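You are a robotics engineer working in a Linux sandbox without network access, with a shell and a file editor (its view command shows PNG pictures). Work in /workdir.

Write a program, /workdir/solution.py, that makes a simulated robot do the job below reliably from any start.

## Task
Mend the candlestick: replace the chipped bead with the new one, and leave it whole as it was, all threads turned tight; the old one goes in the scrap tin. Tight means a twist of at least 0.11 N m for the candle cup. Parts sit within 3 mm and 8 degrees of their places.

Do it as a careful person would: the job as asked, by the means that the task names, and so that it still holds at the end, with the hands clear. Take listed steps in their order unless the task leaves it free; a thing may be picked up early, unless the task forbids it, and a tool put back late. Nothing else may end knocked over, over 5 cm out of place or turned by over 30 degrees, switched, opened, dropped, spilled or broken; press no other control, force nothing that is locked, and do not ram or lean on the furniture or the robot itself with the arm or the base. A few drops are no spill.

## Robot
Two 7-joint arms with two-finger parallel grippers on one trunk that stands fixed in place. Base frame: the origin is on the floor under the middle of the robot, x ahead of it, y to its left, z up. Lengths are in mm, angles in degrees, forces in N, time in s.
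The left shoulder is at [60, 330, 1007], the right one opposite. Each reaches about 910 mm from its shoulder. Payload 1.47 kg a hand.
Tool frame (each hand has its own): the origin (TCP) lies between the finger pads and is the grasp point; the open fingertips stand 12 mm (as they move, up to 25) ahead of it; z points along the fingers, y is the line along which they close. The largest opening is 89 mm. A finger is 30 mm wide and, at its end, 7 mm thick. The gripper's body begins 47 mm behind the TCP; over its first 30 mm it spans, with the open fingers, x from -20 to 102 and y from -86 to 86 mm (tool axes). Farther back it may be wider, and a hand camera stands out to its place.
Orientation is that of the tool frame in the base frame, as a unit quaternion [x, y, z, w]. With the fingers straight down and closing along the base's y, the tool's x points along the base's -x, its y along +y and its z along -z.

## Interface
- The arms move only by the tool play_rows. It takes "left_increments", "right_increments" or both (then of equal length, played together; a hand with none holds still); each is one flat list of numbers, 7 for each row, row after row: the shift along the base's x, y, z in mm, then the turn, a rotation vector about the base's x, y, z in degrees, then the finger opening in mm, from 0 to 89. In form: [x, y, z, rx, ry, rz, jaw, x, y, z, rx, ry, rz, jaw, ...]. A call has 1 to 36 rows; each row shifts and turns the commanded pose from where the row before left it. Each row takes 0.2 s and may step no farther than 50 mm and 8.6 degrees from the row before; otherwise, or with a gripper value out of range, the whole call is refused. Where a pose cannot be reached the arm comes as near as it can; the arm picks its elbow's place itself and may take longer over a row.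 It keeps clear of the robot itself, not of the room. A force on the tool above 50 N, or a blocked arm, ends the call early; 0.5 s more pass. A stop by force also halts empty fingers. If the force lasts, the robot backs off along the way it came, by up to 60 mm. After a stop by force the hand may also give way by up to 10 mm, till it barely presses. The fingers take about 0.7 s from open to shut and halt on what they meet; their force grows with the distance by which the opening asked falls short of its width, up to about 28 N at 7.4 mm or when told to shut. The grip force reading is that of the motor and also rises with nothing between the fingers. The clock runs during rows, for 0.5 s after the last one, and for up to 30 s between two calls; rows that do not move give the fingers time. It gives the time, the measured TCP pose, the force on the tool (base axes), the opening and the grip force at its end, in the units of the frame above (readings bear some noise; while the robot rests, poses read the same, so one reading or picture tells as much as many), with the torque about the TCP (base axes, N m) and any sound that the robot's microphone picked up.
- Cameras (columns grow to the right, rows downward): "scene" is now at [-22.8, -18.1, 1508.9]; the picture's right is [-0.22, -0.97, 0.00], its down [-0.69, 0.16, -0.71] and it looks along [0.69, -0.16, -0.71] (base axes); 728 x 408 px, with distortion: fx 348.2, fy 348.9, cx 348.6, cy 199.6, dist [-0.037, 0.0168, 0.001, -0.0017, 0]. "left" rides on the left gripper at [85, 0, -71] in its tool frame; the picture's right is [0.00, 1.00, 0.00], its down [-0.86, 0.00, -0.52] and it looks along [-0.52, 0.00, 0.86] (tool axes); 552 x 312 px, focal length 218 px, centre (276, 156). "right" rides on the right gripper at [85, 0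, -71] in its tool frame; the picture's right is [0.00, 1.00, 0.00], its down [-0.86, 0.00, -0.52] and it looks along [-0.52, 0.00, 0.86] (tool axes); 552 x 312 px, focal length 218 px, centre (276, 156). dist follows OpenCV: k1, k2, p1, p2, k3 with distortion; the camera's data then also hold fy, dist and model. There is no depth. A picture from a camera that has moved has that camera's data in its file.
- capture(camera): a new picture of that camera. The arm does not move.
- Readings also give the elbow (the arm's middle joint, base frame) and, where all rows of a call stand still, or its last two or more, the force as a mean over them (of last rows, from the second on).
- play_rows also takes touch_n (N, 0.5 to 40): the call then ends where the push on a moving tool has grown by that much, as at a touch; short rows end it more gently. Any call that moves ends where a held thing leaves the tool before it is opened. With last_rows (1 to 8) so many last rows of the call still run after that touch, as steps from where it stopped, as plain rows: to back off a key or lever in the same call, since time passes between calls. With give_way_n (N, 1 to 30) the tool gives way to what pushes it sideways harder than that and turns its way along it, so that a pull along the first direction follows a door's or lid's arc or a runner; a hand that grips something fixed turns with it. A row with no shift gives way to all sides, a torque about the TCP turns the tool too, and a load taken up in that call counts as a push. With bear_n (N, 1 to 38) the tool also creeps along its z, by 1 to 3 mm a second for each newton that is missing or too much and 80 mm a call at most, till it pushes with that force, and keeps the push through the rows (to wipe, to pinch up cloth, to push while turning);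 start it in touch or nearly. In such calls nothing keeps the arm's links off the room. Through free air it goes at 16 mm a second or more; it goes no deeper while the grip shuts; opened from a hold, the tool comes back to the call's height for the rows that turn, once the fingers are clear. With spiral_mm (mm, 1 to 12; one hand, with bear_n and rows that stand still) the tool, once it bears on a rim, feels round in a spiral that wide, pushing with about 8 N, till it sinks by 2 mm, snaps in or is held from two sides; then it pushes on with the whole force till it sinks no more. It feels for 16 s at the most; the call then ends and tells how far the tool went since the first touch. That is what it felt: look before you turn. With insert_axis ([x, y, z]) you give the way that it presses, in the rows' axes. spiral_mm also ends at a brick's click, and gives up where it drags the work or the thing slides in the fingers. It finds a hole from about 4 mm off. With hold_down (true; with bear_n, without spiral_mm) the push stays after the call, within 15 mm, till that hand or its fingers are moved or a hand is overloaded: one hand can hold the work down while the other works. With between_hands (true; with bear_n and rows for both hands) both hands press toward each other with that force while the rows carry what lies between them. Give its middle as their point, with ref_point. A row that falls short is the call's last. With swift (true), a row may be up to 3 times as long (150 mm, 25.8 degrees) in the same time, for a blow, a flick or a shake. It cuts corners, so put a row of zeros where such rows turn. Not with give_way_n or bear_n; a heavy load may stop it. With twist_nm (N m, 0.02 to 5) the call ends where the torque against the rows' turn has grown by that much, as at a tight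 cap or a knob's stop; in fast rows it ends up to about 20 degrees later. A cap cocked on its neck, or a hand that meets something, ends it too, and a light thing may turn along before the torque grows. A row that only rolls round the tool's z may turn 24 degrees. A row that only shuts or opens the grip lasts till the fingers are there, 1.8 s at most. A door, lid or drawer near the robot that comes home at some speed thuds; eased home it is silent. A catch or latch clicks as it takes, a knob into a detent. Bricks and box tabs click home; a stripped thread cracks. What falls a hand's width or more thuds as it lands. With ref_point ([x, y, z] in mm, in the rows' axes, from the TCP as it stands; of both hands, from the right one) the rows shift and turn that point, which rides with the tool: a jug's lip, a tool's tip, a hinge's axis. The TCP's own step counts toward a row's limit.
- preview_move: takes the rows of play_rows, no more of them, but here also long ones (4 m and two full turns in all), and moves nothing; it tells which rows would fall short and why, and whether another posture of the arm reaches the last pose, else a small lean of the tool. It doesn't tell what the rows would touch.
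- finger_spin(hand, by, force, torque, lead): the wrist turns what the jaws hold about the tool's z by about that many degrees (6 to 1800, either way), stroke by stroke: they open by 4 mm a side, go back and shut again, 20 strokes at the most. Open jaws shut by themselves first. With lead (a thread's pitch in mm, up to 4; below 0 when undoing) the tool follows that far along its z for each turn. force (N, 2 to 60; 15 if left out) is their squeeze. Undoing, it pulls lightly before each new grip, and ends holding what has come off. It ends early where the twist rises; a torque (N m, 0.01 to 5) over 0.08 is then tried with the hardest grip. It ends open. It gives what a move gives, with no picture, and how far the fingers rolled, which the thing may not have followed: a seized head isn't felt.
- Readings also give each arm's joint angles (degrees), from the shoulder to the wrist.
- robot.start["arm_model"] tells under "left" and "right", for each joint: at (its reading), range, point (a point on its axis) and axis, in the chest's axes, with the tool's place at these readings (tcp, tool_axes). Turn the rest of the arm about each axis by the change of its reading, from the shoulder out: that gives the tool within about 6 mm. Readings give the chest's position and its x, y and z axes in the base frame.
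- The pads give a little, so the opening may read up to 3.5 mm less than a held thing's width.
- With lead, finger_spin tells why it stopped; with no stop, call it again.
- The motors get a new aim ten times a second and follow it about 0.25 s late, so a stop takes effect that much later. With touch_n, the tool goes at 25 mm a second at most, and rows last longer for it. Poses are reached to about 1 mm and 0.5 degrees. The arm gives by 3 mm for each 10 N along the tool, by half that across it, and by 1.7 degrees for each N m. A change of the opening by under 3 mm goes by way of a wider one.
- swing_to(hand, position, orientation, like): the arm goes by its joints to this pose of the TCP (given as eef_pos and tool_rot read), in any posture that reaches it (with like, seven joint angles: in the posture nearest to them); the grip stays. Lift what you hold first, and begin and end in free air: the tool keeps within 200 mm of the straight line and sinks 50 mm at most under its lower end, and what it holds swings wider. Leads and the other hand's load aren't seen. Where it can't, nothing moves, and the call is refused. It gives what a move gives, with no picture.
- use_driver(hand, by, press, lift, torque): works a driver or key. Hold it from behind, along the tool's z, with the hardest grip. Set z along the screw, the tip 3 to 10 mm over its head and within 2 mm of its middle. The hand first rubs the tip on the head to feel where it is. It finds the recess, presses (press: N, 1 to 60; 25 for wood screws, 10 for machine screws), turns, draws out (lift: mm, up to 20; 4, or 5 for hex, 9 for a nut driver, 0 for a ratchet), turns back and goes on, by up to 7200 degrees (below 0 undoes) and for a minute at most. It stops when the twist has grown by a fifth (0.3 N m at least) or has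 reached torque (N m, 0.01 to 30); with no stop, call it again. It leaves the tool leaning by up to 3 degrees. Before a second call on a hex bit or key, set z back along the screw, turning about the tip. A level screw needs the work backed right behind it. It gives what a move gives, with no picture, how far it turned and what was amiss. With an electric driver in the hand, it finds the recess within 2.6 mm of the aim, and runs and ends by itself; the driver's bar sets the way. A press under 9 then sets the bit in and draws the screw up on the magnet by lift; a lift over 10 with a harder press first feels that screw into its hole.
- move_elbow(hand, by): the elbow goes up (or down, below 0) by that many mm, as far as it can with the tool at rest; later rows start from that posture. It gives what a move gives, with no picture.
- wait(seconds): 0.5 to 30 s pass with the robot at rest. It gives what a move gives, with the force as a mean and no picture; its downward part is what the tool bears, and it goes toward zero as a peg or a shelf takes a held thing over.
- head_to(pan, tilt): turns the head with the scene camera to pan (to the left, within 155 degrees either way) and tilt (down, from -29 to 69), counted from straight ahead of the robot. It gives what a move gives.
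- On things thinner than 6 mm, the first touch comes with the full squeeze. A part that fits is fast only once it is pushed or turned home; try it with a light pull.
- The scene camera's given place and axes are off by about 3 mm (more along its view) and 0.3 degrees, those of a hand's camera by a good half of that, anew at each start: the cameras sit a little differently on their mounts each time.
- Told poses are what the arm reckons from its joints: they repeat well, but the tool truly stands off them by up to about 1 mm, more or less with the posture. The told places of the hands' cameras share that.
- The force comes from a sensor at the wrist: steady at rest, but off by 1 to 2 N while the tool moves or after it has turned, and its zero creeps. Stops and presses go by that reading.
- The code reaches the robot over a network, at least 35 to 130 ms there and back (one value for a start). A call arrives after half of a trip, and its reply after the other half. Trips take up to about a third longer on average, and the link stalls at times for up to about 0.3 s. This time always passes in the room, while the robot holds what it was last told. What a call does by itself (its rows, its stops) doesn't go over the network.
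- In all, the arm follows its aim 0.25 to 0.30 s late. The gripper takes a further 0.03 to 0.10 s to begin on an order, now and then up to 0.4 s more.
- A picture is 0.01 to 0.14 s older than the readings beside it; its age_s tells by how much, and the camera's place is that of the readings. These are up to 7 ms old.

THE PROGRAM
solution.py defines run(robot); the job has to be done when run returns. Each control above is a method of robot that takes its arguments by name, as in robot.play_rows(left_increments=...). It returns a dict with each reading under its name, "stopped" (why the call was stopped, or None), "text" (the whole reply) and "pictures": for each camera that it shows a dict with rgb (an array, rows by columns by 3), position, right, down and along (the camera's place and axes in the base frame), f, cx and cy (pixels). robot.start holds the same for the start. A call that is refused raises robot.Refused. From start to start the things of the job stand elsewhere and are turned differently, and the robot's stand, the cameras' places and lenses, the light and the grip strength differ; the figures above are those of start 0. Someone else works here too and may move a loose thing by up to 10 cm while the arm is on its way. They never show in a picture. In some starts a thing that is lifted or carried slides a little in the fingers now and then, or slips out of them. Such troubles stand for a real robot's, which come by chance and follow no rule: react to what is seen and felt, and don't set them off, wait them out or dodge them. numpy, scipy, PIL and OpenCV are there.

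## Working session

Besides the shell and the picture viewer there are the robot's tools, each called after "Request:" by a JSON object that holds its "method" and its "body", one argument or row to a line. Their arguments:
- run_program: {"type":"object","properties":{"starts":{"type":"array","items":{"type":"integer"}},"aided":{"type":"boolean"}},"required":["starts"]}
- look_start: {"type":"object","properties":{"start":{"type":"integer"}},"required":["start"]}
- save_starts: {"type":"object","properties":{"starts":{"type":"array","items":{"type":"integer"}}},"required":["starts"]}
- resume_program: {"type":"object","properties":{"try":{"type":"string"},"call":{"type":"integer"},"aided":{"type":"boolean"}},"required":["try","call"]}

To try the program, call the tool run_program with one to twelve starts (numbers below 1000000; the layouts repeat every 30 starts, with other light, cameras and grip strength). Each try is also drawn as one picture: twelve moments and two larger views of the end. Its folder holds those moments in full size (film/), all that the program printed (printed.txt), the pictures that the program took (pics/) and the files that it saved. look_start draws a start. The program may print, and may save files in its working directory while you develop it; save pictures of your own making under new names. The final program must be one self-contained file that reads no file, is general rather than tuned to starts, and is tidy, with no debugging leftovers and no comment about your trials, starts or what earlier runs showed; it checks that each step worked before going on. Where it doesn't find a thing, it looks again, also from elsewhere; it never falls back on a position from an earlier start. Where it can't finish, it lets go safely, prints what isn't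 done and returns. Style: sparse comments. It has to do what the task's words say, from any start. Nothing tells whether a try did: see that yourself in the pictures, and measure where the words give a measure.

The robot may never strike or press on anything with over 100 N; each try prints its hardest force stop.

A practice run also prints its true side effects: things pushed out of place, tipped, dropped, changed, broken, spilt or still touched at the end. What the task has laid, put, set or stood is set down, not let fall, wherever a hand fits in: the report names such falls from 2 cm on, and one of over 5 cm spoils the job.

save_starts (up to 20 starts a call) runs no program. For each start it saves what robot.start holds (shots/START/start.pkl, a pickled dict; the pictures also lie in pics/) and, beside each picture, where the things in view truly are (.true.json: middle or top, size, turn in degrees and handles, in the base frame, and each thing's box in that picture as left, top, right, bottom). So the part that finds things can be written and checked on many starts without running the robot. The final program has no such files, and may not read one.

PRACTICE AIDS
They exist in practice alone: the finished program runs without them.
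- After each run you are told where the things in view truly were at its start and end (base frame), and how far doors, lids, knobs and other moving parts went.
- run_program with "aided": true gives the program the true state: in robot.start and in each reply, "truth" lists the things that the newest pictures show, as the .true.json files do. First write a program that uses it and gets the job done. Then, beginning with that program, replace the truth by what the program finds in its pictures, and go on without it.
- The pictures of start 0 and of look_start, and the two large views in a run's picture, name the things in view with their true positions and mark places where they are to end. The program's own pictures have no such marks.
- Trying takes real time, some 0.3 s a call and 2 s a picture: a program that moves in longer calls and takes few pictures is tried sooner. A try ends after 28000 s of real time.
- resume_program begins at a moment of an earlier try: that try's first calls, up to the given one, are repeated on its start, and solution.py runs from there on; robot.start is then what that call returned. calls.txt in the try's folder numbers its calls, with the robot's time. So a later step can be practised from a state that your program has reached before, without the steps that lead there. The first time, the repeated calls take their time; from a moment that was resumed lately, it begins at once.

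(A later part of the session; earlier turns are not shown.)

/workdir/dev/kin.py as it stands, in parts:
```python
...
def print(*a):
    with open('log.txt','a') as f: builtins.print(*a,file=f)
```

Request:
{"method": "run_program", "body": {
  "starts": [60,61,62,63,65,67,69,70],
  "aided": true
}}

```text
start 60: the program ran to its end; ended at 598 s after 318 calls; force stops 0; side effects: stick chipped was dropped, not set down; stick bead was dropped, not set down; stick cup was dropped, not set down; picture: runs/022_start60/film.png
truly, at the start (base frame, mm): candlestick foot middle [691.0, -62.0, 839.0], turned -129.0 degrees; large blue bead middle [691.0, -62.0, 801.0], turned -129.0 degrees; large yellow bead middle [691.0, -62.0, 823.0], turned -129.0 degrees; large red bead middle [691.0, -62.0, 843.0], turned -129.0 degrees; large yellow bead middle [691.0, -62.0, 863.0], turned -129.0 degrees; new bead middle [701.0, 72.0, 775.0], turned 107.0 degrees; brass drip dish middle [691.0, -62.0, 907.0], turned -129.0 degrees; candle cup middle [691.0, -62.0, 929.0], turned -129.0 degrees; chipped bead middle [691.0, -62.0, 885.0], turned -129.0 degrees; stick scrap top [648.0, -217.0, 764.0], turned -88.0 degrees
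truly, at the end (base frame, mm): candlestick foot middle [691.0, -62.0, 839.0], turned -130.0 degrees; large blue bead middle [691.0, -62.0, 801.0], turned -130.0 degrees; large yellow bead middle [691.0, -62.0, 823.0], turned -130.0 degrees; large red bead middle [691.0, -62.0, 843.0], turned -131.0 degrees; large yellow bead middle [691.0, -62.0, 863.0], turned -131.0 degrees; new bead middle [691.0, -63.0, 885.0], turned 162.0 degrees; brass drip dish middle [691.0, -63.0, 907.0], turned -161.0 degrees; candle cup middle [691.0, -62.0, 929.0], turned -83.0 degrees; chipped bead middle [648.0, -225.0, 779.0], turned 26.0 degrees; stick scrap top [647.0, -231.0, 764.0], turned -90.0 degrees; candlestick leaflet middle [664.0, 460.0, 893.0], turned -88.0 degrees; scrap tin middle [647.0, -231.0, 774.0], turned -90.0 degrees
truly, parts that move: tape measure rewind button slides from 0 (shut) to 1 (open) mm: -0 at the start, -0 to -0 on the way, -0 at the end; packing drawer slides from 0 (shut) to 320 (open) mm: 0 at the start, 0 to 0 on the way, 0 at the end
(injected: candle cup row 1 of 10, t=123.2)
Setback: the candle cup slipped out of the fingers.
(injected: chipped bead row 0 of 5, t=193.1)
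Setback: the chipped bead slipped out of the fingers.
Setback: the left hand did not get to its aim.
Setback: the left hand did not get to its aim.
Setback: the left hand did not get to its aim.
(injected: new bead row 0 of 5, t=288.9)
Setback: the new bead slipped out of the fingers.
probe 0.0/-80.0 0.16/-81.0 0.17/-82.0 0.1/-82.0 0.09/-83.0 0.08/-83.0 0.11/-83.0 0.1/-83.0 0.09/-83.0 0.07/-83.0 0.05/-83.0 0.04/-83.0 0.08/-83.0 foot -130.0 -130.0

start 61: the program ran to its end; ended at 503 s after 291 calls; force stops 0; side effects: none; picture: runs/022_start61/film.png
truly, at the start (base frame, mm): candlestick foot middle [531.0, 173.0, 839.0], turned -134.0 degrees; large blue bead middle [531.0, 173.0, 801.0], turned -134.0 degrees; large yellow bead middle [531.0, 173.0, 823.0], turned -134.0 degrees; large red bead middle [531.0, 173.0, 843.0], turned -134.0 degrees; large yellow bead middle [531.0, 173.0, 863.0], turned -134.0 degrees; new bead middle [658.0, 182.0, 775.0], turned 34.0 degrees; brass drip dish middle [531.0, 173.0, 907.0], turned -134.0 degrees; candle cup middle [531.0, 173.0, 929.0], turned -134.0 degrees; chipped bead middle [531.0, 173.0, 885.0], turned -134.0 degrees; stick scrap top [604.0, 28.0, 764.0], turned -173.0 degrees; spare bead tray middle [512.0, 327.0, 766.0], turned -96.0 degrees; scrap tin middle [604.0, 28.0, 774.0], turned -173.0 degrees; candlestick leaflet middle [567.0, 633.0, 893.0], turned -93.0 degrees
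truly, at the end (base frame, mm): candlestick foot middle [530.0, 171.0, 839.0], turned -136.0 degrees; large blue bead middle [530.0, 171.0, 801.0], turned -136.0 degrees; large yellow bead middle [530.0, 171.0, 823.0], turned -136.0 degrees; large red bead middle [530.0, 171.0, 843.0], turned -136.0 degrees; large yellow bead middle [529.0, 171.0, 863.0], turned -137.0 degrees; new bead middle [529.0, 171.0, 885.0], turned 56.0 degrees; brass drip dish middle [530.0, 170.0, 907.0], turned -156.0 degrees; candle cup middle [530.0, 171.0, 929.0], turned -3.0 degrees; chipped bead middle [604.0, 25.0, 779.0], turned -138.0 degrees; stick scrap top [604.0, 28.0, 764.0], turned -173.0 degrees; spare bead tray middle [512.0, 327.0, 766.0], turned -96.0 degrees; candlestick leaflet middle [567.0, 633.0, 893.0], turned -93.0 degrees; small flowered vase middle [749.0, 353.0, 789.0], turned -150.0 degrees; kitchen scale tare button middle [729.0, -425.0, 779.0], slid to -0.0 (shut 0.0, open 2.0)
truly, parts that move: kitchen scale tare button slides from 0 (shut) to 2 (open) mm: -0 at the start, -0 to -0 on the way, -0 at the end; tape measure rewind button slides from 0 (shut) to 1 (open) mm: -0 at the start, -0 to -0 on the way, -0 at the end
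(injected: new bead row 0 of 7, t=191.5)
Setback: the new bead slipped out of the fingers.
(injected: drip dish row 3 of 7, t=256.8)
Setback: the drip dish slipped out of the fingers.
(injected: drip dish row 5 of 7, t=292.5)
Setback: the drip dish slipped out of the fingers.
probe -0.01/1.0 0.12/1.0 0.12/0.0 0.09/0.0 0.11/0.0 0.12/0.0 0.15/-1.0 0.13/-1.0 0.11/-2.0 0.01/-2.0 0.08/-2.0 0.15/-2.0 0.12/-3.0 foot -136.0 -136.0

start 62: the program ran to its end; ended at 541 s after 276 calls; force stops 0; side effects: stick chipped was dropped, not set down; picture: runs/022_start62/film.png
truly, at the start (base frame, mm): candlestick foot middle [657.0, 154.0, 839.0], turned -44.0 degrees; large blue bead middle [657.0, 154.0, 801.0], turned -44.0 degrees; large yellow bead middle [657.0, 154.0, 823.0], turned -44.0 degrees; large red bead middle [657.0, 154.0, 843.0], turned -44.0 degrees; large yellow bead middle [657.0, 154.0, 863.0], turned -44.0 degrees; new bead middle [656.0, 298.0, 775.0], turned -115.0 degrees; brass drip dish middle [657.0, 154.0, 907.0], turned -44.0 degrees; candle cup middle [657.0, 154.0, 929.0], turned -44.0 degrees; chipped bead middle [657.0, 154.0, 885.0], turned -44.0 degrees; stick scrap top [494.0, 197.0, 764.0], turned 84.0 degrees; scrap tin middle [494.0, 197.0, 774.0], turned 84.0 degrees; spare bead tray middle [483.0, 391.0, 766.0], turned -113.0 degrees; polished cabochon stone middle [675.0, -70.0, 765.0], turned -90.0 degrees; round medallion blank middle [670.0, -155.0, 762.0], turned -90.0 degrees; polished cabochon stone middle [700.0, -110.0, 765.0], turned -90.0 degrees
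truly, at the end (base frame, mm): candlestick foot middle [657.0, 153.0, 839.0], turned -43.0 degrees; large blue bead middle [657.0, 153.0, 801.0], turned -43.0 degrees; large yellow bead middle [657.0, 153.0, 823.0], turned -43.0 degrees; large red bead middle [657.0, 153.0, 843.0], turned -43.0 degrees; large yellow bead middle [657.0, 153.0, 863.0], turned -43.0 degrees; new bead middle [656.0, 298.0, 775.0], turned -115.0 degrees; brass drip dish middle [668.0, 53.0, 767.0], turned -40.0 degrees; candle cup middle [614.0, 24.0, 779.0], turned 33.0 degrees; chipped bead middle [546.0, 165.0, 775.0], turned -13.0 degrees; stick scrap top [486.0, 197.0, 764.0], turned 81.0 degrees; spare bead tray middle [483.0, 391.0, 766.0], turned -113.0 degrees; scrap tin middle [486.0, 197.0, 774.0], turned 81.0 degrees; kitchen scale tare button middle [679.0, -375.0, 779.0], slid to -0.0 (shut 0.0, open 2.0); small flowered vase middle [699.0, 403.0, 789.0], turned -150.0 degrees; tape measure rewind button middle [752.0, 434.0, 802.0], slid to -0.0 (shut 0.0, open 1.0); small glue tube middle [707.0, 466.0, 771.0], turned -49.0 degrees
truly, parts that move: kitchen scale tare button slides from 0 (shut) to 2 (open) mm: -0 at the start, -0 to -0 on the way, -0 at the end; tape measure rewind button slides from 0 (shut) to 1 (open) mm: -0 at the start, -0 to -0 on the way, -0 at the end; tape measure pull tab slides from 0 (shut) to 1500 (open) mm: 0 at the start, 0 to 0 on the way, 0 at the end
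(injected: drip dish row 1 of 4, t=147.2)
Setback: the drip dish slipped out of the fingers.
(injected: chipped bead row 0 of 5, t=188.6)
Setback: the chipped bead slipped out of the fingers.
Setback: the chipped bead is not where it was.
Setback: the chipped bead is not where it was.
Setback: something is in the way at the chipped bead.
Setback: something is in the way at the chipped bead.
Setback: something is in the way at the chipped bead.
Setback: something is in the way at the chipped bead.
(injected: chipped bead row 2 of 6, t=399.3)
Setback: the chipped bead slipped out of the fingers.
Setback: something is in the way at the chipped bead.
Setback: something is in the way at the chipped bead.
Setback: something is in the way at the chipped bead.
Setback: something is in the way at the chipped bead.
Setback: something is in the way at the chipped bead.
Setback: something is in the way at the chipped bead.
Not done: the chipped bead is not in the scrap tin; the new bead is not on the rod; the drip dish is not on the rod; the candle cup is not on the rod; the candle cup is not screwed tight.

start 63: the program ran to its end; ended at 443 s after 233 calls; force stops 0; side effects: stick chipped was dropped, not set down; picture: runs/022_start63/film.png
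truly, at the start (base frame, mm): candlestick foot middle [638.0, 80.0, 839.0], turned -83.0 degrees; large blue bead middle [638.0, 80.0, 801.0], turned -83.0 degrees; large yellow bead middle [638.0, 80.0, 823.0], turned -83.0 degrees; large red bead middle [638.0, 80.0, 843.0], turned -83.0 degrees; large yellow bead middle [638.0, 80.0, 863.0], turned -83.0 degrees; new bead middle [632.0, 205.0, 775.0], turned 72.0 degrees; brass drip dish middle [638.0, 80.0, 907.0], turned -83.0 degrees; candle cup middle [638.0, 80.0, 929.0], turned -83.0 degrees; chipped bead middle [638.0, 80.0, 885.0], turned -83.0 degrees; stick scrap top [552.0, -68.0, 764.0], turned -96.0 degrees; spare bead tray middle [515.0, 317.0, 766.0], turned -80.0 degrees; scrap tin middle [552.0, -68.0, 774.0], turned -96.0 degrees
truly, at the end (base frame, mm): candlestick foot middle [638.0, 80.0, 839.0], turned -83.0 degrees; large blue bead middle [638.0, 80.0, 801.0], turned -83.0 degrees; large yellow bead middle [638.0, 80.0, 823.0], turned -83.0 degrees; large red bead middle [638.0, 80.0, 843.0], turned -83.0 degrees; large yellow bead middle [638.0, 80.0, 863.0], turned -83.0 degrees; new bead middle [632.0, 205.0, 775.0], turned 72.0 degrees; brass drip dish middle [557.0, 166.0, 767.0], turned -91.0 degrees; candle cup middle [726.0, 177.0, 779.0], turned 17.0 degrees; chipped bead middle [571.0, 4.0, 779.0], turned -122.0 degrees; stick scrap top [553.0, -69.0, 764.0], turned -97.0 degrees; spare bead tray middle [515.0, 317.0, 766.0], turned -80.0 degrees; candlestick leaflet middle [561.0, 629.0, 893.0], turned -93.0 degrees; small flowered vase middle [749.0, 353.0, 789.0], turned -150.0 degrees; kitchen scale tare button middle [729.0, -425.0, 779.0], slid to -0.0 (shut 0.0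, open 2.0)
truly, parts that move: kitchen scale tare button slides from 0 (shut) to 2 (open) mm: -0 at the start, -0 to -0 on the way, -0 at the end; tape measure rewind button slides from 0 (shut) to 1 (open) mm: -0 at the start, -0 to -0 on the way, -0 at the end
(injected: candle cup row 0 of 5, t=120.3)
Setback: the candle cup slipped out of the fingers.
(injected: drip dish row 1 of 9, t=162.4)
Setback: the drip dish slipped out of the fingers.
(injected: chipped bead row 0 of 5, t=215.3)
Setback: the chipped bead slipped out of the fingers.
Setback: something is in the way at the chipped bead.
Setback: something is in the way at the chipped bead.
Setback: something is in the way at the chipped bead.
Setback: something is in the way at the chipped bead.
Setback: something is in the way at the chipped bead.
Setback: something is in the way at the chipped bead.
Setback: something is in the way at the chipped bead.
Setback: something is in the way at the chipped bead.
Setback: something is in the way at the chipped bead.
Setback: something is in the way at the chipped bead.
Setback: something is in the way at the chipped bead.
Setback: something is in the way at the chipped bead.
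Not done: the chipped bead is not in the scrap tin; the new bead is not on the rod; the drip dish is not on the rod; the candle cup is not on the rod; the candle cup is not screwed tight.

start 65: the program ran to its end; ended at 582 s after 319 calls; force stops 0; side effects: stick bead was dropped, not set down; stick dish was dropped, not set down; picture: runs/022_start65/film.png
truly, at the start (base frame, mm): candlestick foot middle [626.0, 48.0, 839.0], turned -106.0 degrees; large blue bead middle [626.0, 48.0, 801.0], turned -106.0 degrees; large yellow bead middle [626.0, 48.0, 823.0], turned -106.0 degrees; large red bead middle [626.0, 48.0, 843.0], turned -106.0 degrees; large yellow bead middle [626.0, 48.0, 863.0], turned -106.0 degrees; new bead middle [764.0, 106.0, 775.0], turned -149.0 degrees; brass drip dish middle [626.0, 48.0, 907.0], turned -106.0 degrees; candle cup middle [626.0, 48.0, 929.0], turned -106.0 degrees; chipped bead middle [626.0, 48.0, 885.0], turned -106.0 degrees; stick scrap top [619.0, -123.0, 764.0], turned -69.0 degrees; scrap tin middle [619.0, -123.0, 774.0], turned -69.0 degrees; spare bead tray middle [614.0, 271.0, 766.0], turned -90.0 degrees
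truly, at the end (base frame, mm): candlestick foot middle [625.0, 48.0, 839.0], turned -108.0 degrees; large blue bead middle [625.0, 48.0, 801.0], turned -108.0 degrees; large yellow bead middle [625.0, 48.0, 823.0], turned -108.0 degrees; large red bead middle [625.0, 48.0, 843.0], turned -108.0 degrees; large yellow bead middle [625.0, 47.0, 863.0], turned -109.0 degrees; new bead middle [624.0, 47.0, 885.0], turned -3.0 degrees; brass drip dish middle [624.0, 47.0, 907.0], turned -77.0 degrees; candle cup middle [625.0, 48.0, 929.0], turned 83.0 degrees; chipped bead middle [627.0, -126.0, 779.0], turned -121.0 degrees; stick scrap top [620.0, -122.0, 764.0], turned -69.0 degrees; spare bead tray middle [613.0, 272.0, 766.0], turned -90.0 degrees; candlestick leaflet middle [665.0, 588.0, 893.0], turned -92.0 degrees
truly, parts that move: tape measure rewind button slides from 0 (shut) to 1 (open) mm: -0 at the start, -0 to -0 on the way, -0 at the end; packing drawer slides from 0 (shut) to 320 (open) mm: 0 at the start, 0 to 0 on the way, 0 at the end
(injected: drip dish row 11 of 13, t=147.2)
Setback: the drip dish slipped out of the fingers.
(injected: new bead row 1 of 5, t=221.9)
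Setback: the new bead slipped out of the fingers.
(injected: new bead row 3 of 14, t=267.6)
Setback: the new bead slipped out of the fingers.
Setback: something is in the way at the drip dish.
Setback: something is in the way at the drip dish.
probe -0.02/87.0 0.13/87.0 0.07/87.0 0.13/87.0 0.09/87.0 0.04/86.0 0.02/86.0 0.1/86.0 0.17/86.0 0.17/86.0 0.19/85.0 0.19/84.0 0.2/83.0 foot -108.0 -108.0

start 67: the program ran to its end; ended at 535 s after 288 calls; force stops 0; side effects: stick chipped was dropped, not set down; picture: runs/022_start67/film.png
truly, at the start (base frame, mm): candlestick foot middle [543.0, 32.0, 839.0], turned -70.0 degrees; large blue bead middle [543.0, 32.0, 801.0], turned -70.0 degrees; large yellow bead middle [543.0, 32.0, 823.0], turned -70.0 degrees; large red bead middle [543.0, 32.0, 843.0], turned -70.0 degrees; large yellow bead middle [543.0, 32.0, 863.0], turned -70.0 degrees; new bead middle [536.0, 162.0, 775.0], turned -104.0 degrees; brass drip dish middle [543.0, 32.0, 907.0], turned -70.0 degrees; candle cup middle [543.0, 32.0, 929.0], turned -70.0 degrees; chipped bead middle [543.0, 32.0, 885.0], turned -70.0 degrees; stick scrap top [520.0, -124.0, 764.0], turned -69.0 degrees; scrap tin middle [520.0, -124.0, 774.0], turned -69.0 degrees; spare bead tray middle [473.0, 274.0, 766.0], turned -71.0 degrees
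truly, at the end (base frame, mm): candlestick foot middle [544.0, 31.0, 839.0], turned -70.0 degrees; large blue bead middle [544.0, 31.0, 801.0], turned -71.0 degrees; large yellow bead middle [544.0, 31.0, 823.0], turned -71.0 degrees; large red bead middle [544.0, 31.0, 843.0], turned -71.0 degrees; large yellow bead middle [544.0, 31.0, 863.0], turned -72.0 degrees; new bead middle [543.0, 31.0, 885.0], turned 23.0 degrees; brass drip dish middle [544.0, 32.0, 907.0], turned -80.0 degrees; candle cup middle [544.0, 31.0, 929.0], turned 84.0 degrees; chipped bead middle [520.0, -124.0, 779.0], turned -75.0 degrees; stick scrap top [520.0, -124.0, 764.0], turned -69.0 degrees; spare bead tray middle [473.0, 274.0, 766.0], turned -71.0 degrees; candlestick leaflet middle [517.0, 595.0, 893.0], turned -90.0 degrees; kitchen scale tare button middle [679.0, -475.0, 779.0], slid to -0.0 (shut 0.0, open 2.0); small flowered vase middle [699.0, 303.0, 789.0], turned -150.0 degrees; tape measure rewind button middle [752.0, 334.0, 802.0], slid to -0.0 (shut 0.0, open 1.0); small glue tube middle [707.0, 366.0, 771.0], turned -49.0 degrees
truly, parts that move: tape measure rewind button slides from 0 (shut) to 1 (open) mm: -0 at the start, -0 to -0 on the way, -0 at the end; kitchen scale tare button slides from 0 (shut) to 2 (open) mm: -0 at the start, -0 to -0 on the way, -0 at the end
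(injected: chipped bead row 3 of 5, t=176.4)
Setback: the chipped bead slipped out of the fingers.
(injected: new bead row 4 of 7, t=218.9)
Setback: the new bead slipped out of the fingers.
(injected: drip dish row 0 of 4, t=298.1)
Setback: the drip dish slipped out of the fingers.
probe 0.08/95.0 0.22/94.0 0.22/93.0 0.23/91.0 0.27/90.0 0.2/89.0 0.21/88.0 0.27/86.0 0.26/85.0 0.21/85.0 0.21/84.0 0.17/84.0 0.16/84.0 foot -70.0 -70.0

start 69: the program ran to its end; ended at 506 s after 290 calls; force stops 0; side effects: stick chipped was dropped, not set down; picture: runs/022_start69/film.png
truly, at the start (base frame, mm): candlestick foot middle [586.0, 184.0, 839.0], turned -110.0 degrees; large blue bead middle [586.0, 184.0, 801.0], turned -110.0 degrees; large yellow bead middle [586.0, 184.0, 823.0], turned -110.0 degrees; large red bead middle [586.0, 184.0, 843.0], turned -110.0 degrees; large yellow bead middle [586.0, 184.0, 863.0], turned -110.0 degrees; new bead middle [741.0, 151.0, 775.0], turned -47.0 degrees; brass drip dish middle [586.0, 184.0, 907.0], turned -110.0 degrees; candle cup middle [586.0, 184.0, 929.0], turned -110.0 degrees; chipped bead middle [586.0, 184.0, 885.0], turned -110.0 degrees; stick scrap top [576.0, -27.0, 764.0], turned -96.0 degrees; spare bead tray middle [570.0, 346.0, 766.0], turned -91.0 degrees; scrap tin middle [576.0, -27.0, 774.0], turned -96.0 degrees
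truly, at the end (base frame, mm): candlestick foot middle [584.0, 183.0, 839.0], turned -114.0 degrees; large blue bead middle [584.0, 183.0, 801.0], turned -114.0 degrees; large yellow bead middle [584.0, 183.0, 823.0], turned -114.0 degrees; large red bead middle [584.0, 183.0, 843.0], turned -114.0 degrees; large yellow bead middle [584.0, 183.0, 863.0], turned -115.0 degrees; new bead middle [583.0, 183.0, 885.0], turned -81.0 degrees; brass drip dish middle [584.0, 182.0, 907.0], turned -116.0 degrees; candle cup middle [584.0, 183.0, 929.0], turned 10.0 degrees; chipped bead middle [574.0, -25.0, 779.0], turned -134.0 degrees; stick scrap top [576.0, -27.0, 764.0], turned -96.0 degrees; spare bead tray middle [570.0, 346.0, 766.0], turned -91.0 degrees
truly, parts that move: tape measure rewind button slides from 0 (shut) to 1 (open) mm: -0 at the start, -0 to -0 on the way, -0 at the end; packing drawer slides from 0 (shut) to 320 (open) mm: 0 at the start, 0 to 0 on the way, 0 at the end
(injected: candle cup row 1 of 5, t=120.3)
Setback: the candle cup slipped out of the fingers.
(injected: chipped bead row 3 of 5, t=185.6)
Setback: the chipped bead slipped out of the fingers.
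(injected: new bead row 5 of 7, t=224.7)
Setback: the new bead slipped out of the fingers.
probe 0.02/24.0 0.19/23.0 0.21/21.0 0.18/20.0 0.26/18.0 0.23/17.0 0.24/16.0 0.24/14.0 0.24/12.0 0.3/11.0 0.22/11.0 0.17/10.0 0.19/10.0 foot -113.0 -114.0

start 70: the program ran to its end; ended at 600 s after 335 calls; force stops 0; side effects: none; picture: runs/022_start70/film.png
truly, at the start (base frame, mm): candlestick foot middle [634.0, 90.0, 839.0], turned -39.0 degrees; large blue bead middle [634.0, 90.0, 801.0], turned -39.0 degrees; large yellow bead middle [634.0, 90.0, 823.0], turned -39.0 degrees; large red bead middle [634.0, 90.0, 843.0], turned -39.0 degrees; large yellow bead middle [634.0, 90.0, 863.0], turned -39.0 degrees; new bead middle [633.0, 212.0, 781.0], turned 62.0 degrees; brass drip dish middle [634.0, 90.0, 907.0], turned -39.0 degrees; candle cup middle [634.0, 90.0, 929.0], turned -39.0 degrees; chipped bead middle [634.0, 90.0, 885.0], turned -39.0 degrees; stick scrap top [620.0, -89.0, 764.0], turned -101.0 degrees; spare bead tray middle [648.0, 242.0, 766.0], turned -99.0 degrees
truly, at the end (base frame, mm): candlestick foot middle [633.0, 92.0, 839.0], turned -43.0 degrees; large blue bead middle [633.0, 92.0, 801.0], turned -43.0 degrees; large yellow bead middle [633.0, 92.0, 823.0], turned -43.0 degrees; large red bead middle [633.0, 92.0, 843.0], turned -44.0 degrees; large yellow bead middle [633.0, 92.0, 863.0], turned -44.0 degrees; new bead middle [634.0, 93.0, 885.0], turned 80.0 degrees; brass drip dish middle [633.0, 93.0, 907.0], turned -44.0 degrees; candle cup middle [633.0, 92.0, 929.0], turned -125.0 degrees; chipped bead middle [624.0, -87.0, 779.0], turned -58.0 degrees; stick scrap top [620.0, -89.0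, 764.0], turned -101.0 degrees; candlestick leaflet middle [666.0, 559.0, 893.0], turned -91.0 degrees; spare bead tray middle [648.0, 242.0, 766.0], turned -99.0 degrees
truly, parts that move: tape measure rewind button slides from 0 (shut) to 1 (open) mm: -0 at the start, -0 to -0 on the way, -0 at the end
(injected: candle cup row 12 of 16, t=126.1)
Setback: the candle cup slipped out of the fingers.
(injected: new bead row 3 of 6, t=232.3)
Setback: the new bead slipped out of the fingers.
(injected: new bead row 4 of 6, t=266.7)
Setback: the new bead slipped out of the fingers.
Setback: the candle cup is not where it was.
Setback: the candle cup is not where it was.
Setback: the left hand did not get to its aim.
Setback: the left hand did not get to its aim.
Setback: the left hand did not get to its aim.
Setback: the left hand did not get to its aim.
Setback: the left hand did not get to its aim.
Setback: the left hand did not get to its aim.
Setback: the left hand did not get to its aim.
Setback: the left hand did not get to its aim.
probe 0.01/-120.0 0.08/-120.0 0.09/-120.0 0.05/-120.0 0.03/-120.0 -0.03/-120.0 0.03/-120.0 0.16/-120.0 0.18/-120.0 0.2/-121.0 0.16/-122.0 0.2/-123.0 0.21/-125.0 foot -43.0 -43.0
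```

```bash
cd /workdir && grep -n "did not get" -B7 runs/022_start60/log.txt | cut -c1-330 | head -24; echo; grep -n "did not get" -B7 runs/022_start70/log.txt | cut -c1-330 | head -36
```

```text
332-> pick new bead right
333-> choose_grasp new bead right
334-< choose_grasp [right Pose([698.2  63.1 788.1] 75 12)] cpu 0.2
335-> close_in right new bead Pose([698.2  63.1 788.1] 75 12)
336-> travel right Pose([679.4  51.5 975. ] 75 12) 55
337-> travel left Pose([ 490.2  331.5 1137. ] -90 0)
338-139 267.8 play_ l n3 d[-16.7 16. 72.1 -0. ] j52 -> [631.8 -214.4 1005.7] [-45. -24.2 -0.1] F[0.3 0.1 0.0] T-0.02 w51.6 !left hand out of reach approached as far as the arm can: row 2 (row 2: the arm is stretched; short by 20.0 mm and 0.0 degrees)
339:< travel RAISED Trouble('the left hand did not get to its aim')
340:< travel RAISED Trouble('the left hand did not get to its aim')
341:< close_in RAISED Trouble('the left hand did not get to its aim')
342:< pick RAISED Trouble('the left hand did not get to its aim')
343:< take RAISED Trouble('the left hand did not get to its aim')
--
346-> pick new bead right
347-> choose_grasp new bead right
348-< choose_grasp [right Pose([694.6  68.  789.6] 330 24)] cpu 0.2
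349-> close_in right new bead Pose([694.6  68.  789.6] 330 24)
350-> travel right Pose([684.7  61.8 975. ] 330 24) 55
351-> travel left Pose([ 490.2  341.8 1137. ] -90 0)
352-140 269.2 play_ l n3 d[-11.6 11. 41.7 -0. ] j52 -> [626.3 -209.6 1029.7] [-45.2 -24.3 0.2] F[-0.1 0.0 -0.2] T0.0 w51.6 !left hand out of reach approached as far as the arm can: row 2 (row 2: the arm is stretched; short by 19.0 mm and 0.0 degrees)
353:< travel RAISED Trouble('the left hand did not get to its aim')
354:< travel RAISED Trouble('the left hand did not get to its aim')
355:< close_in RAISED Trouble('the left hand did not get to its aim')
356:< pick RAISED Trouble('the left hand did not get to its aim')

593-< take RAISED Trouble('the candle cup is not where it was')
594-> empty_hands
595-> seek candle cup
596-> circle_stick
597-> reach_stick 120 55
598-> travel left Pose([633.7  91.5 975. ] 97 0) 55
599-215 387.2 play_ l n5 d[-30.2 9.7 130.2 -0. ] j42 -> [695.9 127.0 878.1] [15.1 11.8 0.1] F[0.1 -0.4 0.6] T-0.02 w42.0 !left hand out of reach approached as far as the arm can: row 2 (row 2: the arm is stretched; short by 17.0 mm and 0.0 degrees)
600:< travel RAISED Trouble('the left hand did not get to its aim')
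601:< reach_stick RAISED Trouble('the left hand did not get to its aim')
602:< circle_stick RAISED Trouble('the left hand did not get to its aim')
603:< seek RAISED Trouble('the left hand did not get to its aim')
604-> empty_hands
605-> seek candle cup
606-> circle_stick
607-> reach_stick 120 55
608-> travel left Pose([633.7  91.5 975. ] 97 0) 55
609-216 388.4 play_ l n4 d[-27. 8.6 96.9 -0. ] j42 -> [689.4 128.6 910.5] [15.1 11.8 -0.1] F[-0.2 -0.2 0.7] T-0.01 w42.0 !left hand out of reach approached as far as the arm can: row 2 (row 2: the arm is stretched; short by 18.0 mm and 0.0 degrees)
610:< travel RAISED Trouble('the left hand did not get to its aim')
611:< reach_stick RAISED Trouble('the left hand did not get to its aim')
612:< circle_stick RAISED Trouble('the left hand did not get to its aim')
613:< seek RAISED Trouble('the left hand did not get to its aim')
614-> empty_hands
615-> seek candle cup
616-> circle_stick
617-> reach_stick 120 55
618-> travel left Pose([633.7  91.5 975. ] 97 0) 55
619-217 389.7 play_ l n3 d[-20.7 6.6 64.5 0. ] j42 -> [681.7 131.2 943.5] [15.1 11.6 -0.1] F[-0.2 -0.3 0.2] T-0.01 w42.0 !left hand out of reach approached as far as the arm can: row 2 (row 2: the arm is stretched; short by 19.0 mm and 0.0 degrees)
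620:< travel RAISED Trouble('the left hand did not get to its aim')
621:< reach_stick RAISED Trouble('the left hand did not get to its aim')
622:< circle_stick RAISED Trouble('the left hand did not get to its aim')
623:< seek RAISED Trouble('the left hand did not get to its aim')
624-> empty_hands
625-> seek candle cup
626-> circle_stick
627-> reach_stick 120 55
628-> travel left Pose([633.7  91.5 975. ] 97 0) 55
```

```bash
cd /workdir && cat mo.py; cat dev/tools.py | head -60; grep -n "in the way" -B22 runs/022_start63/log.txt | cut -c1-230 | head -30
```

```text
import sys,cv2,numpy as np,pickle,glob
# usage: mo.py cols scale crop(x0,y0,x1,y1 or -) files...
cols=int(sys.argv[1]); sc=float(sys.argv[2]); crop=sys.argv[3]
ims=[]
for f in sys.argv[4:]:
    if f.endswith('.pkl'):
        d=pickle.load(open(f,'rb')); im=np.ascontiguousarray(d['pic']['rgb'][...,::-1])
    else: im=cv2.imread(f)
    hand=im.shape[1]==552
    if crop!='-':
        x0,y0,x1,y1=map(int,crop.split(',')); im=im[y0:y1,x0:x1]
    if hand: im=np.ascontiguousarray(im[::-1,::-1])
    im=cv2.resize(im,None,fx=sc,fy=sc,interpolation=cv2.INTER_CUBIC if sc>=1 else cv2.INTER_AREA)
    cv2.putText(im,'/'.join(f.split('/')[1:]).replace('pics/','')[-30:],(3,12),0,0.4,(0,0,255),1)
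    ims.append(im)
H=max(i.shape[0] for i in ims);W=max(i.shape[1] for i in ims)
ims=[cv2.copyMakeBorder(i,0,H-i.shape[0],0,W-i.shape[1],0) for i in ims]
while len(ims)%cols: ims.append(np.zeros_like(ims[0]))
cv2.imwrite('v/m.png',np.vstack([np.hstack(ims[i:i+cols]) for i in range(0,len(ims),cols)]))
import pickle,glob,json,sys,time
np.set_printoptions(precision=2,suppress=True,linewidth=200)
def draw(view,shape,pos,axis=UP,sc=4,margin=12,size=None):
    rot=axes_about(axis); pts,n,col=outline(view,shape,pos,rot)
    allp=view.project(pos+np.vstack([revolve(p) for _,p in shape])@rot.T)
    H,W=view.open.shape
    x0,y0=np.clip(allp.min(0)-margin,0,[W-20,H-20]).astype(int); x1,y1=np.clip(allp.max(0)+margin,20,[W,H]).astype(int)
    if size: sc=size/max(x1-x0,y1-y0)
    im=np.clip(view.rgb*190*(0.7+0.3*view.open[...,None])+(1-view.open[...,None])*[30,0,30],0,255).astype(np.uint8)[y0:y1,x0:x1,::-1]
    im=cv2.resize(im,None,fx=sc,fy=sc,interpolation=cv2.INTER_CUBIC)
    if len(pts):
        px=view.project(pos+pts@rot.T)
        o,f=find_edges(view,px,n,col,2.5)
        for p,e,ff in zip(px,px+o[:,None]*n,f):
            a=tuple(np.round((p-[x0,y0]+.5)*sc-.5).astype(int)); b=tuple(np.round((e-[x0,y0]+.5)*sc-.5).astype(int))
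            if ff: cv2.line(im,a,b,(255,0,0),1)
            cv2.circle(im,a,1,(0,0,255) if ff else (0,0,0),-1)
    return np.ascontiguousarray(im[::-1,::-1]) if W==552 else im
def sheet(ims,cols,labels=None,out='v/m.png'):
    H=max(i.shape[0] for i in ims);W=max(i.shape[1] for i in ims)
    ims=[cv2.copyMakeBorder(i,0,H-i.shape[0],0,W-i.shape[1],0) for i in ims]
    for i,l in zip(ims,labels or []): cv2.putText(i,str(l),(2,12),0,0.42,(0,0,0),3); cv2.putText(i,str(l),(2,12),0,0.42,(0,255,255),1)
    while len(ims)%cols: ims.append(np.zeros_like(ims[0]))
    cv2.imwrite(out,np.vstack([np.hstack(ims[i:i+cols]) for i in range(0,len(ims),cols)]))
def bodies_of(d,model=None):
    out=[]
    for h in SIDES:
        p=np.array(d[h+'_eef_pos']);R=Rotation.from_quat(d[h+'_tool_rot']).as_matrix()
        out+=[(h,i,p+box(*b)@R.T) for i,b in enumerate(hand_boxes(d[h+'_grip_width']))]
        c=Chain((model or d['arm_model'])[h],np.array(d['chest position']),d['chest axes'])
        P=c.forward(np.array(d[h+'_joint angles']))[2]; cube=box(*[(-60,60)]*3)
        J=[P[1],P[3],P[5],p-250*R[:,2]]
        out+=[(h,99,np.vstack([a+cube,b+cube])) for a,b in zip(J,J[1:])]
    return out
def mkview(d,c,model=None): return View(d['pictures'][c],[b for h,i,b in bodies_of(d,model) if h!=c or i<6])
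def start(s):
    d=pickle.load(open(f'/workdir/shots/{s}/start.pkl','rb')); T={}
    for c in ('scene','left','right'):
        for t in json.load(open(f'/workdir/shots/{s}/pics/000_{c}.true.json'))['things']: T[t['name']]=t
    return d,[mkview(d,c) for c in ('scene','left','right')],T

def shots(run):
    """views saved by the tracer"""
    out={}
    st=pickle.load(open(f'{run}/start.pkl','rb'))
    for f in sorted(glob.glob(f'{run}/p[0-9]*.pkl')):
        d=pickle.load(open(f,'rb')); d['pictures']={d['camera']:d['pic']}
        out[int(f.split('/p')[-1][:-4])]=d; d['view']=lambda d=d: mkview(d,d['camera'],st['arm_model'])
    return out
def truth(d,name):
    for t in d.get('truth') or []:
        if t['name']==name: return t
def world_of(run,upto=999):
    D=shots(run); d=pickle.load(open(run+'/start.pkl','rb')); w=World()
    vs=[mkview(d,c) for c in ('scene','left','right')]+[D[k]['view']() for k in D if k<=upto]
    for v in vs[:4]: w.bench.add(v)
    w.bench.find_edge()
    for v in vs[4:]: w.bench.add(v)
    T={t['name']:t for x in [d]+[D[k] for k in D if k<=upto] for t in x.get('truth') or []}
    w.stick=at_height(T['candlestick foot']['centre'],760); w.tin=at_height(T['scrap tin']['centre'],760); w.tin_yaw=T['scrap tin']['yaw']
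290-> choose_grasp chipped bead left
291-< choose_grasp [left Pose([573.1  -0.7 789.7] 283 -24)] cpu 0.1
292-> close_in left chipped bead Pose([573.1  -0.7 789.7] 283 -24)
293-> travel left Pose([569.    1.9 975. ] 283 -24) 55
294-125 239.9 play_ l n5 d[ 0. 0. 127.7 0. ] j70 -> [574.0 -3.3 974.7] [-165.1 -0.2 -0. ] F[-1.4 1.8 -0.7] T0.0 w69.6
295-126 243.1 play_ l n13 d[-5. 5.2 0.3 88.4] j55 -> [569.5 2.1 975.2] [-76.5 23.7 0.4] F[-0.8 0.3 0.4] T-0.05 w54.4
296-127 243.1 captu left
297-> respot chipped bead [view]
298-   fit 1 Fit([571.2   3.5 778.3] ax[-47.   87.  -14.7] s0.76) 
299-   fit 1 Fit([571.2   3.4 778.7] ax[-47.   87.  -14.7] s0.76) 
300-   fit 1 Fit([571.3   2.6 779.8] ax[-47.   87.  -14.7] s0.75) 
301-< respot True cpu 0.1
302-128 244.8 play_ l n4 d[ 2.9 -4.3 -139.4 -0. ] j55 -> [572.4 -2.6 835.2] [-76.9 24.4 -0.3] F[-0.6 0.0 0.6] T-0.05 w54.4
303-129 244.8 captu left
304-> respot chipped bead [view view]
305-   fit 1 Fit([571.5   0.7 779.1] ax[-47.   87.  -14.7] s0.43) 
306-   fit 2 Fit([571.2   3.  778.4] ax[-47.   87.  -14.7] s0.59) 
307-   fit 2 Fit([571.5   2.3 779.8] ax[-47.   87.  -14.7] s0.57) 
308-< respot True cpu 0.2
309-130 247.0 play_ l n9 d[ 0.2 0.2 -44.4 0. ] j55 touch=4 -> [571.9 -1.8 814.1] [-76.9 24.3 -0.4] F[0.1 0.1 1.1] T0.0 w54.4 !TOUCH 6
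310-131 248.2 play_ l n16 d[ 0. 0. -23.3 0. ] j55 touch=3.0 -> [572.0 -1.8 814.0] [-76.9 24.3 -0.4] F[0.0 0.1 0.8] T0.0 w54.8 !TOUCH 4
311-132 249.4 play_ l n16 d[ 0. 0. -23.2 0. ] j55 touch=3.0 -> [572.0 -1.8 814.0] [-76.9 24.3 -0.4] F[-0.3 0.4 1.2] T0.0 w54.8 !TOUCH 3
312:< close_in RAISED Trouble('something is in the way at the chipped bead')
313:< pick RAISED Trouble('something is in the way at the chipped bead')
314:< scrap RAISED Trouble('something is in the way at the chipped bead')
--
320-> close_in right chipped bead Pose([574.5  -3.3 790. ] 298 -32)
321-> travel right Pose([574.5  -3.3 975. ] 298 -32) 55
322-> travel left Pose([ 489.9  330.  1136.9] -90 0)
323-133 251.7 play_ l n6 d[-4.7 3. 161. -0. ] j55 -> [567.2 0.7 974.5] [-76.8 24.3 0. ] F[-0.2 -0.1 -0.1] T-0.01 w54.4 <tin 552 -68 774 -97 0>
```

```bash
cd /workdir && grep -n "captu\|RAISED.*way\|^< choose_grasp" runs/022_start62/log.txt | grep -v "< pick\|< scrap" | sed -n 9,45p | cut -c1-110 | tr '\n' '|'; grep -n "close_in RAISED" -B22 runs/022_start65/log.txt | grep "captu\|choose_grasp\|TOUCH" | cut -c1-200
```

```text
158:82 159.3 captu left|160:84 161.5 captu left|163:85 161.5 captu scene|168:< choose_grasp [left Pose([667.5  49.7 843.5] 300 0)] cpu 0.1|171:87 166.1 captu left|173:< choose_grasp [left Pose([665.8  46.8 845.6] 240 -12)] cpu 0.1|177:90 171.7 captu left|187:93 177.2 captu left|208:102 197.9 captu left|212:104 200.1 captu left|214:106 202.1 captu left|217:107 202.1 captu scene|222:< choose_grasp [left Pose([558.5 168.4 847. ] 195 0)] cpu 0.2|225:109 205.4 captu left|227:< choose_grasp [left Pose([556.7 170.2 848.1] 135 -12)] cpu 0.2|232:113 217.8 captu left|244:< choose_grasp [left Pose([541.2 165.4 785.7] 190 -32)] cpu 0.1|250:117 230.2 captu left|257:119 232.1 captu left|266:< choose_grasp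 [left Pose([828.7 483.6 786. ] 175 -24)] cpu 0.1|272:123 245.1 captu left|288:125 248.3 captu left|292:127 250.4 captu left|294:129 252.5 captu left|297:130 252.5 captu scene|302:< choose_grasp [left Pose([556.2 169.5 848.1] 135 -12)] cpu 0.2|306:133 263.1 captu left|308:< choose_grasp [left Pose([553.2 169.  849.6] 345 24)] cpu 0.2|312:136 271.1 captu left|324:< choose_grasp [right Pose([541.1 167.9 786.5] 165 -32)] cpu 0.1|331:140 281.3 captu right|338:142 283.1 captu right|348:147 290.8 captu right|366:151 303.3 captu left|370:153 305.6 captu left|372:155 307.8 captu left|375:156 307.8 captu scene|524-> choose_grasp drip dish left
525-< choose_grasp [left Pose([709.8 205.9 782.6] 60 0)] cpu 0.1
530-204 379.4 captu left
537-206 381.4 captu left
543-207 384.2 play_ l n9 d[ 0.1 -0.5 -44.1 0. ] j71 touch=4 -> [710.1 204.9 790.9] [59.7 0. 0.2] F[0.2 0.2 1.0] T-0.01 w70.8 !TOUCH 9
544-208 385.5 play_ l n5 d[0. 0. -7.4 0. ] j71 touch=3.0 -> [710.2 204.6 790.5] [59.7 0.1 0.2] F[-0.2 -0.1 0.6] T0.0 w70.8 !TOUCH 3
545-209 386.8 play_ l n5 d[0. 0. -7. 0.] j71 touch=3.0 -> [710.5 205.4 790.5] [59.7 0. 0.2] F[0.5 -0.1 0.6] T0.0 w70.5 !TOUCH 4
552-> choose_grasp drip dish left
553-< choose_grasp [left Pose([710.  205.9 783.5] 270 0)] cpu 0.1
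558-212 393.3 captu left
565-214 395.2 captu left
571-215 398.3 play_ l n10 d[-0.6 0.4 -45.7 0. ] j71 touch=4 -> [710.0 205.0 791.3] [-89.8 -0.2 -0. ] F[0.3 -0.3 0.9] T0.0 w70.8 !TOUCH 10
572-216 399.6 play_ l n6 d[0. 0. -7.8 0. ] j71 touch=3.0 -> [709.9 205.1 791.3] [-89.8 -0.2 -0. ] F[0.4 -0.2 1.2] T-0.01 w70.8 !TOUCH 4
573-217 400.9 play_ l n6 d[0. 0. -7.8 0. ] j71 touch=3.0 -> [709.9 205.1 791.2] [-89.8 -0.2 -0. ] F[-0.2 -0.1 0.9] T0.01 w70.8 !TOUCH 4
```

```bash
cd /workdir && python mo.py 3 0.8 - runs/022_start62/p117.pkl runs/022_start62/p119.pkl runs/022_start62/p123.pkl runs/022_start63/p127.pkl runs/022_start63/p129.pkl runs/022_start65/p206.pkl; sed -n 244,280p runs/022_start62/log.txt | grep -v play_ | cut -c1-150
```

```text
< choose_grasp [left Pose([541.2 165.4 785.7] 190 -32)] cpu 0.1
> close_in left chipped bead Pose([541.2 165.4 785.7] 190 -32)
> travel left Pose([541.2 165.4 975. ] 190 -32) 55
117 230.2 captu left
> respot chipped bead [view]
   fit 1 Fit([547.4 166.  775.2] ax[98.1 -8.1 17.9] s0.77) 
   fit 1 Fit([547.2 165.9 775.5] ax[98.1 -8.1 17.9] s0.77) 
   fit 1 Fit([544.4 165.2 779.9] ax[98.1 -8.1 17.9] s0.79) 
< respot True cpu 0.1
119 232.1 captu left
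> respot chipped bead [view view]
   fit 1 Fit([531.  163.5 780. ] ax[98.1 -8.1 17.9] s0.23) 
> sightings chipped bead [view]
< sightings [[845.1 494.1 775. ]] cpu 0.0
   fit 1 Fit([833.6 483.2 775. ] ax[  0.   0. 100.] s0.79) 
< respot False cpu 0.1
< close_in False cpu 0.5
> choose_grasp chipped bead left
< choose_grasp [left Pose([828.7 483.6 786. ] 175 -24)] cpu 0.1
> close_in left chipped bead Pose([828.7 483.6 786. ] 175 -24)
> travel left Pose([828.7 483.6 975. ] 175 -24) 55
123 245.1 captu left
> respot chipped bead [view]
   fit 1 Fit([833.6 483.2 775. ] ax[98.1 -8.1 17.9] s0.00) 
> sightings chipped bead [view]
< sightings [[1027.8  281.4  775. ]] cpu 0.0
   fit 1 Fit([1041.2  271.2  775. ] ax[  0.   0. 100.] s0.29) 
< respot RAISED Trouble('the chipped bead is not where it was')
< close_in RAISED Trouble('the chipped bead is not where it was')
< pick RAISED Trouble('the chipped bead is not where it was')
```

View /workdir/v/m.png

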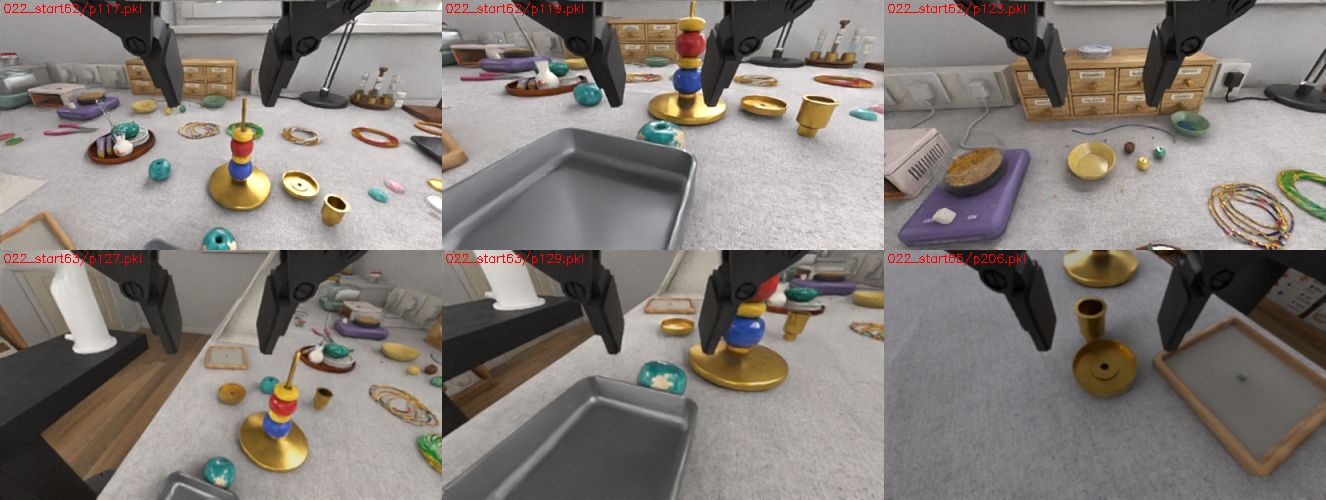

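```bash
cd /workdir && python - <<'E'
import glob,re
for f in sorted(glob.glob('runs/0[12][0168]_*/log.txt')):
    if f[5:8] not in('016','018','020','021'): continue
    t0=None;n=0
    for l in open(f):
        m=re.match(r'(\d+) ([\d.]+) play_ . n(\d+) d\[(.*?)\]',l)
        if not m: continue
        if 'HELD' in l: t0=float(m.group(2)); n=0; continue
        n+=1
        if 'SLID' in l and 'bear' not in l and 'twist' not in l and t0:
            d=[float(x) for x in m.group(4).split()]
            print(f[5:16],'call',n,'dt %.0f'%(float(m.group(2))-t0),[round(x) for x in d[:3]],'touch' if 'TOUCH' in l else '',re.search(r'SLID(.*)',l).group(1))
E
```

```text
018_start12 call 2 dt 4 [-174, 13, -1]   new [-1.1 -0.1 13.3 -12.2]->[-0.4 0.2 13.1 11.8]
018_start12 call 3 dt 6 [0, 1, -24]   new [-0.4 0.2 13.1 11.8]->[-0.4 0.2 13.7 -12.2]
018_start13 call 2 dt 5 [-60, -95, 0]   new [-0.9 -0.1 14.1 -11.7]->[0.5 0.7 14.4 11.6]
018_start13 call 3 dt 7 [1, 0, -25]   new [0.5 0.7 14.4 11.6]->[ 0.1 1. 14.4 -11.5]
018_start17 call 6 dt 14 [0, 0, -14] touch  tin [-0. 0.2 11. -0.1]->[-1.4 -0.7 15.9 -0.3]
018_start22 call 6 dt 16 [0, 0, -158]   cup [-1. -0. 12.5 -0.2]->[-0.5 -0.5 16.8 -0.3]
018_start22 call 2 dt 6 [14, -41, 0]   cup [0.4 -0.1 19.5 57.8]->[ 0.1 -0.3 19.4 -46. ]
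018_start4/ call 6 dt 14 [0, 0, -158]   cup [-0.1 -0.2 12.3 -0.3]->[0.8 -0.1 15.4 -0.3]
018_start4/ call 1 dt 4 [0, 0, 64]   old [1.3 -0. 12.7 -0.2]->[1.8 -0. 25.6 -0.2]
018_start5/ call 2 dt 5 [-136, -61, 1]   new [-0. 0.4 13.9 -12.1]->[-0.9 1.3 13.7 11.7]
018_start5/ call 3 dt 7 [-2, 1, -26]   new [-0.9 1.3 13.7 11.7]->[-0.7 0.7 13.8 -12.3]
018_start6/ call 2 dt 4 [-144, 76, 1]   new [ 0.3 0.1 16.8 -24. ]->[0.7 0.2 17. 23.7]
018_start6/ call 3 dt 6 [-4, 0, -24]   new [0.7 0.2 17. 23.7]->[-0.5 -0.5 17.2 -22.5]
018_start6/ call 3 dt 6 [0, 0, -30]   dish [0.4 0.7 14.9 0.9]->[1. -0.5 18.3 -0.2]
018_start8/ call 5 dt 12 [122, 55, 0]   cup [2.5 -1.1 12.9 -0.1]->[0.1 1. 13. -0.3]
018_start8/ call 2 dt 4 [-95, -166, 1]   new [-0.8 1.2 12.3 -10.9]->[-0.5 1.3 12.5 11.9]
018_start8/ call 3 dt 6 [-2, 1, -27]   new [-0.5 1.3 12.5 11.9]->[-0.1 1.4 12.4 -11.3]
018_start8/ call 2 dt 6 [-125, -56, 0]   cup [-0.5 1.1 15.1 -0.3]->[-0.4 -0.9 18. -0.1]
018_start9/ call 2 dt 5 [-236, 52, 0]   new [ 0.1 0.5 15.5 -24.3]->[0.5 -0.4 15.4 24. ]
018_start9/ call 3 dt 7 [-5, 2, -24]   new [0.5 -0.4 15.4 24. ]->[-0. 0.1 15.3 -22.1]
020_start15 call 5 dt 13 [41, -121, 0]   cup [0.6 -0.1 12.2 0.2]->[0.4 0.3 16.4 0.2]
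020_start15 call 1 dt 2 [0, 0, 190]   dish [-0.7 -0.1 16.5 0.3]->[-1.5 0. 19.1 0.1]
020_start16 call 1 dt 2 [-18, 6, 180]   cup [-1.2 -0.1 16.4 0.4]->[-0.3 0.1 34.9 0.3]
020_start20 call 8 dt 19 [0, 0, -13] touch  cup [-1.2 -0. 12.8 0.3]->[1.5 -0.6 13.1 0.1]
020_start3/ call 1 dt 2 [0, 0, 188]   new [-0.8 -0.5 12.3 0.8]->[-1. -0.2 15.3 0.2]
020_start3/ call 2 dt 6 [-93, -96, 1]   cup [0.8 1.4 15.1 0.1]->[-0.2 -1.3 15.2 0.6]
020_start4/ call 5 dt 13 [-53, 127, 0]   cup [-0.5 -0.5 13.4 0.1]->[0.7 0.1 16.2 0.1]
021_start25 call 7 dt 16 [0, 0, -17]   cup [1. -0.4 13. 0. ]->[0.9 0.2 17. 0.1]
021_start27 call 1 dt 3 [-24, -9, 192]   cup [0.3 0.4 16.3 0.1]->[0.7 0.3 20.2 0. ]
021_start28 call 6 dt 16 [7, -2, -170]   cup [0.6 -0. 12.8 0.2]->[0.6 1.2 16.2 0.3]
021_start34 call 2 dt 4 [20, -127, 0]   dish [0.1 0.3 15.7 0.8]->[-1.5 0.8 18. 0.1]
```

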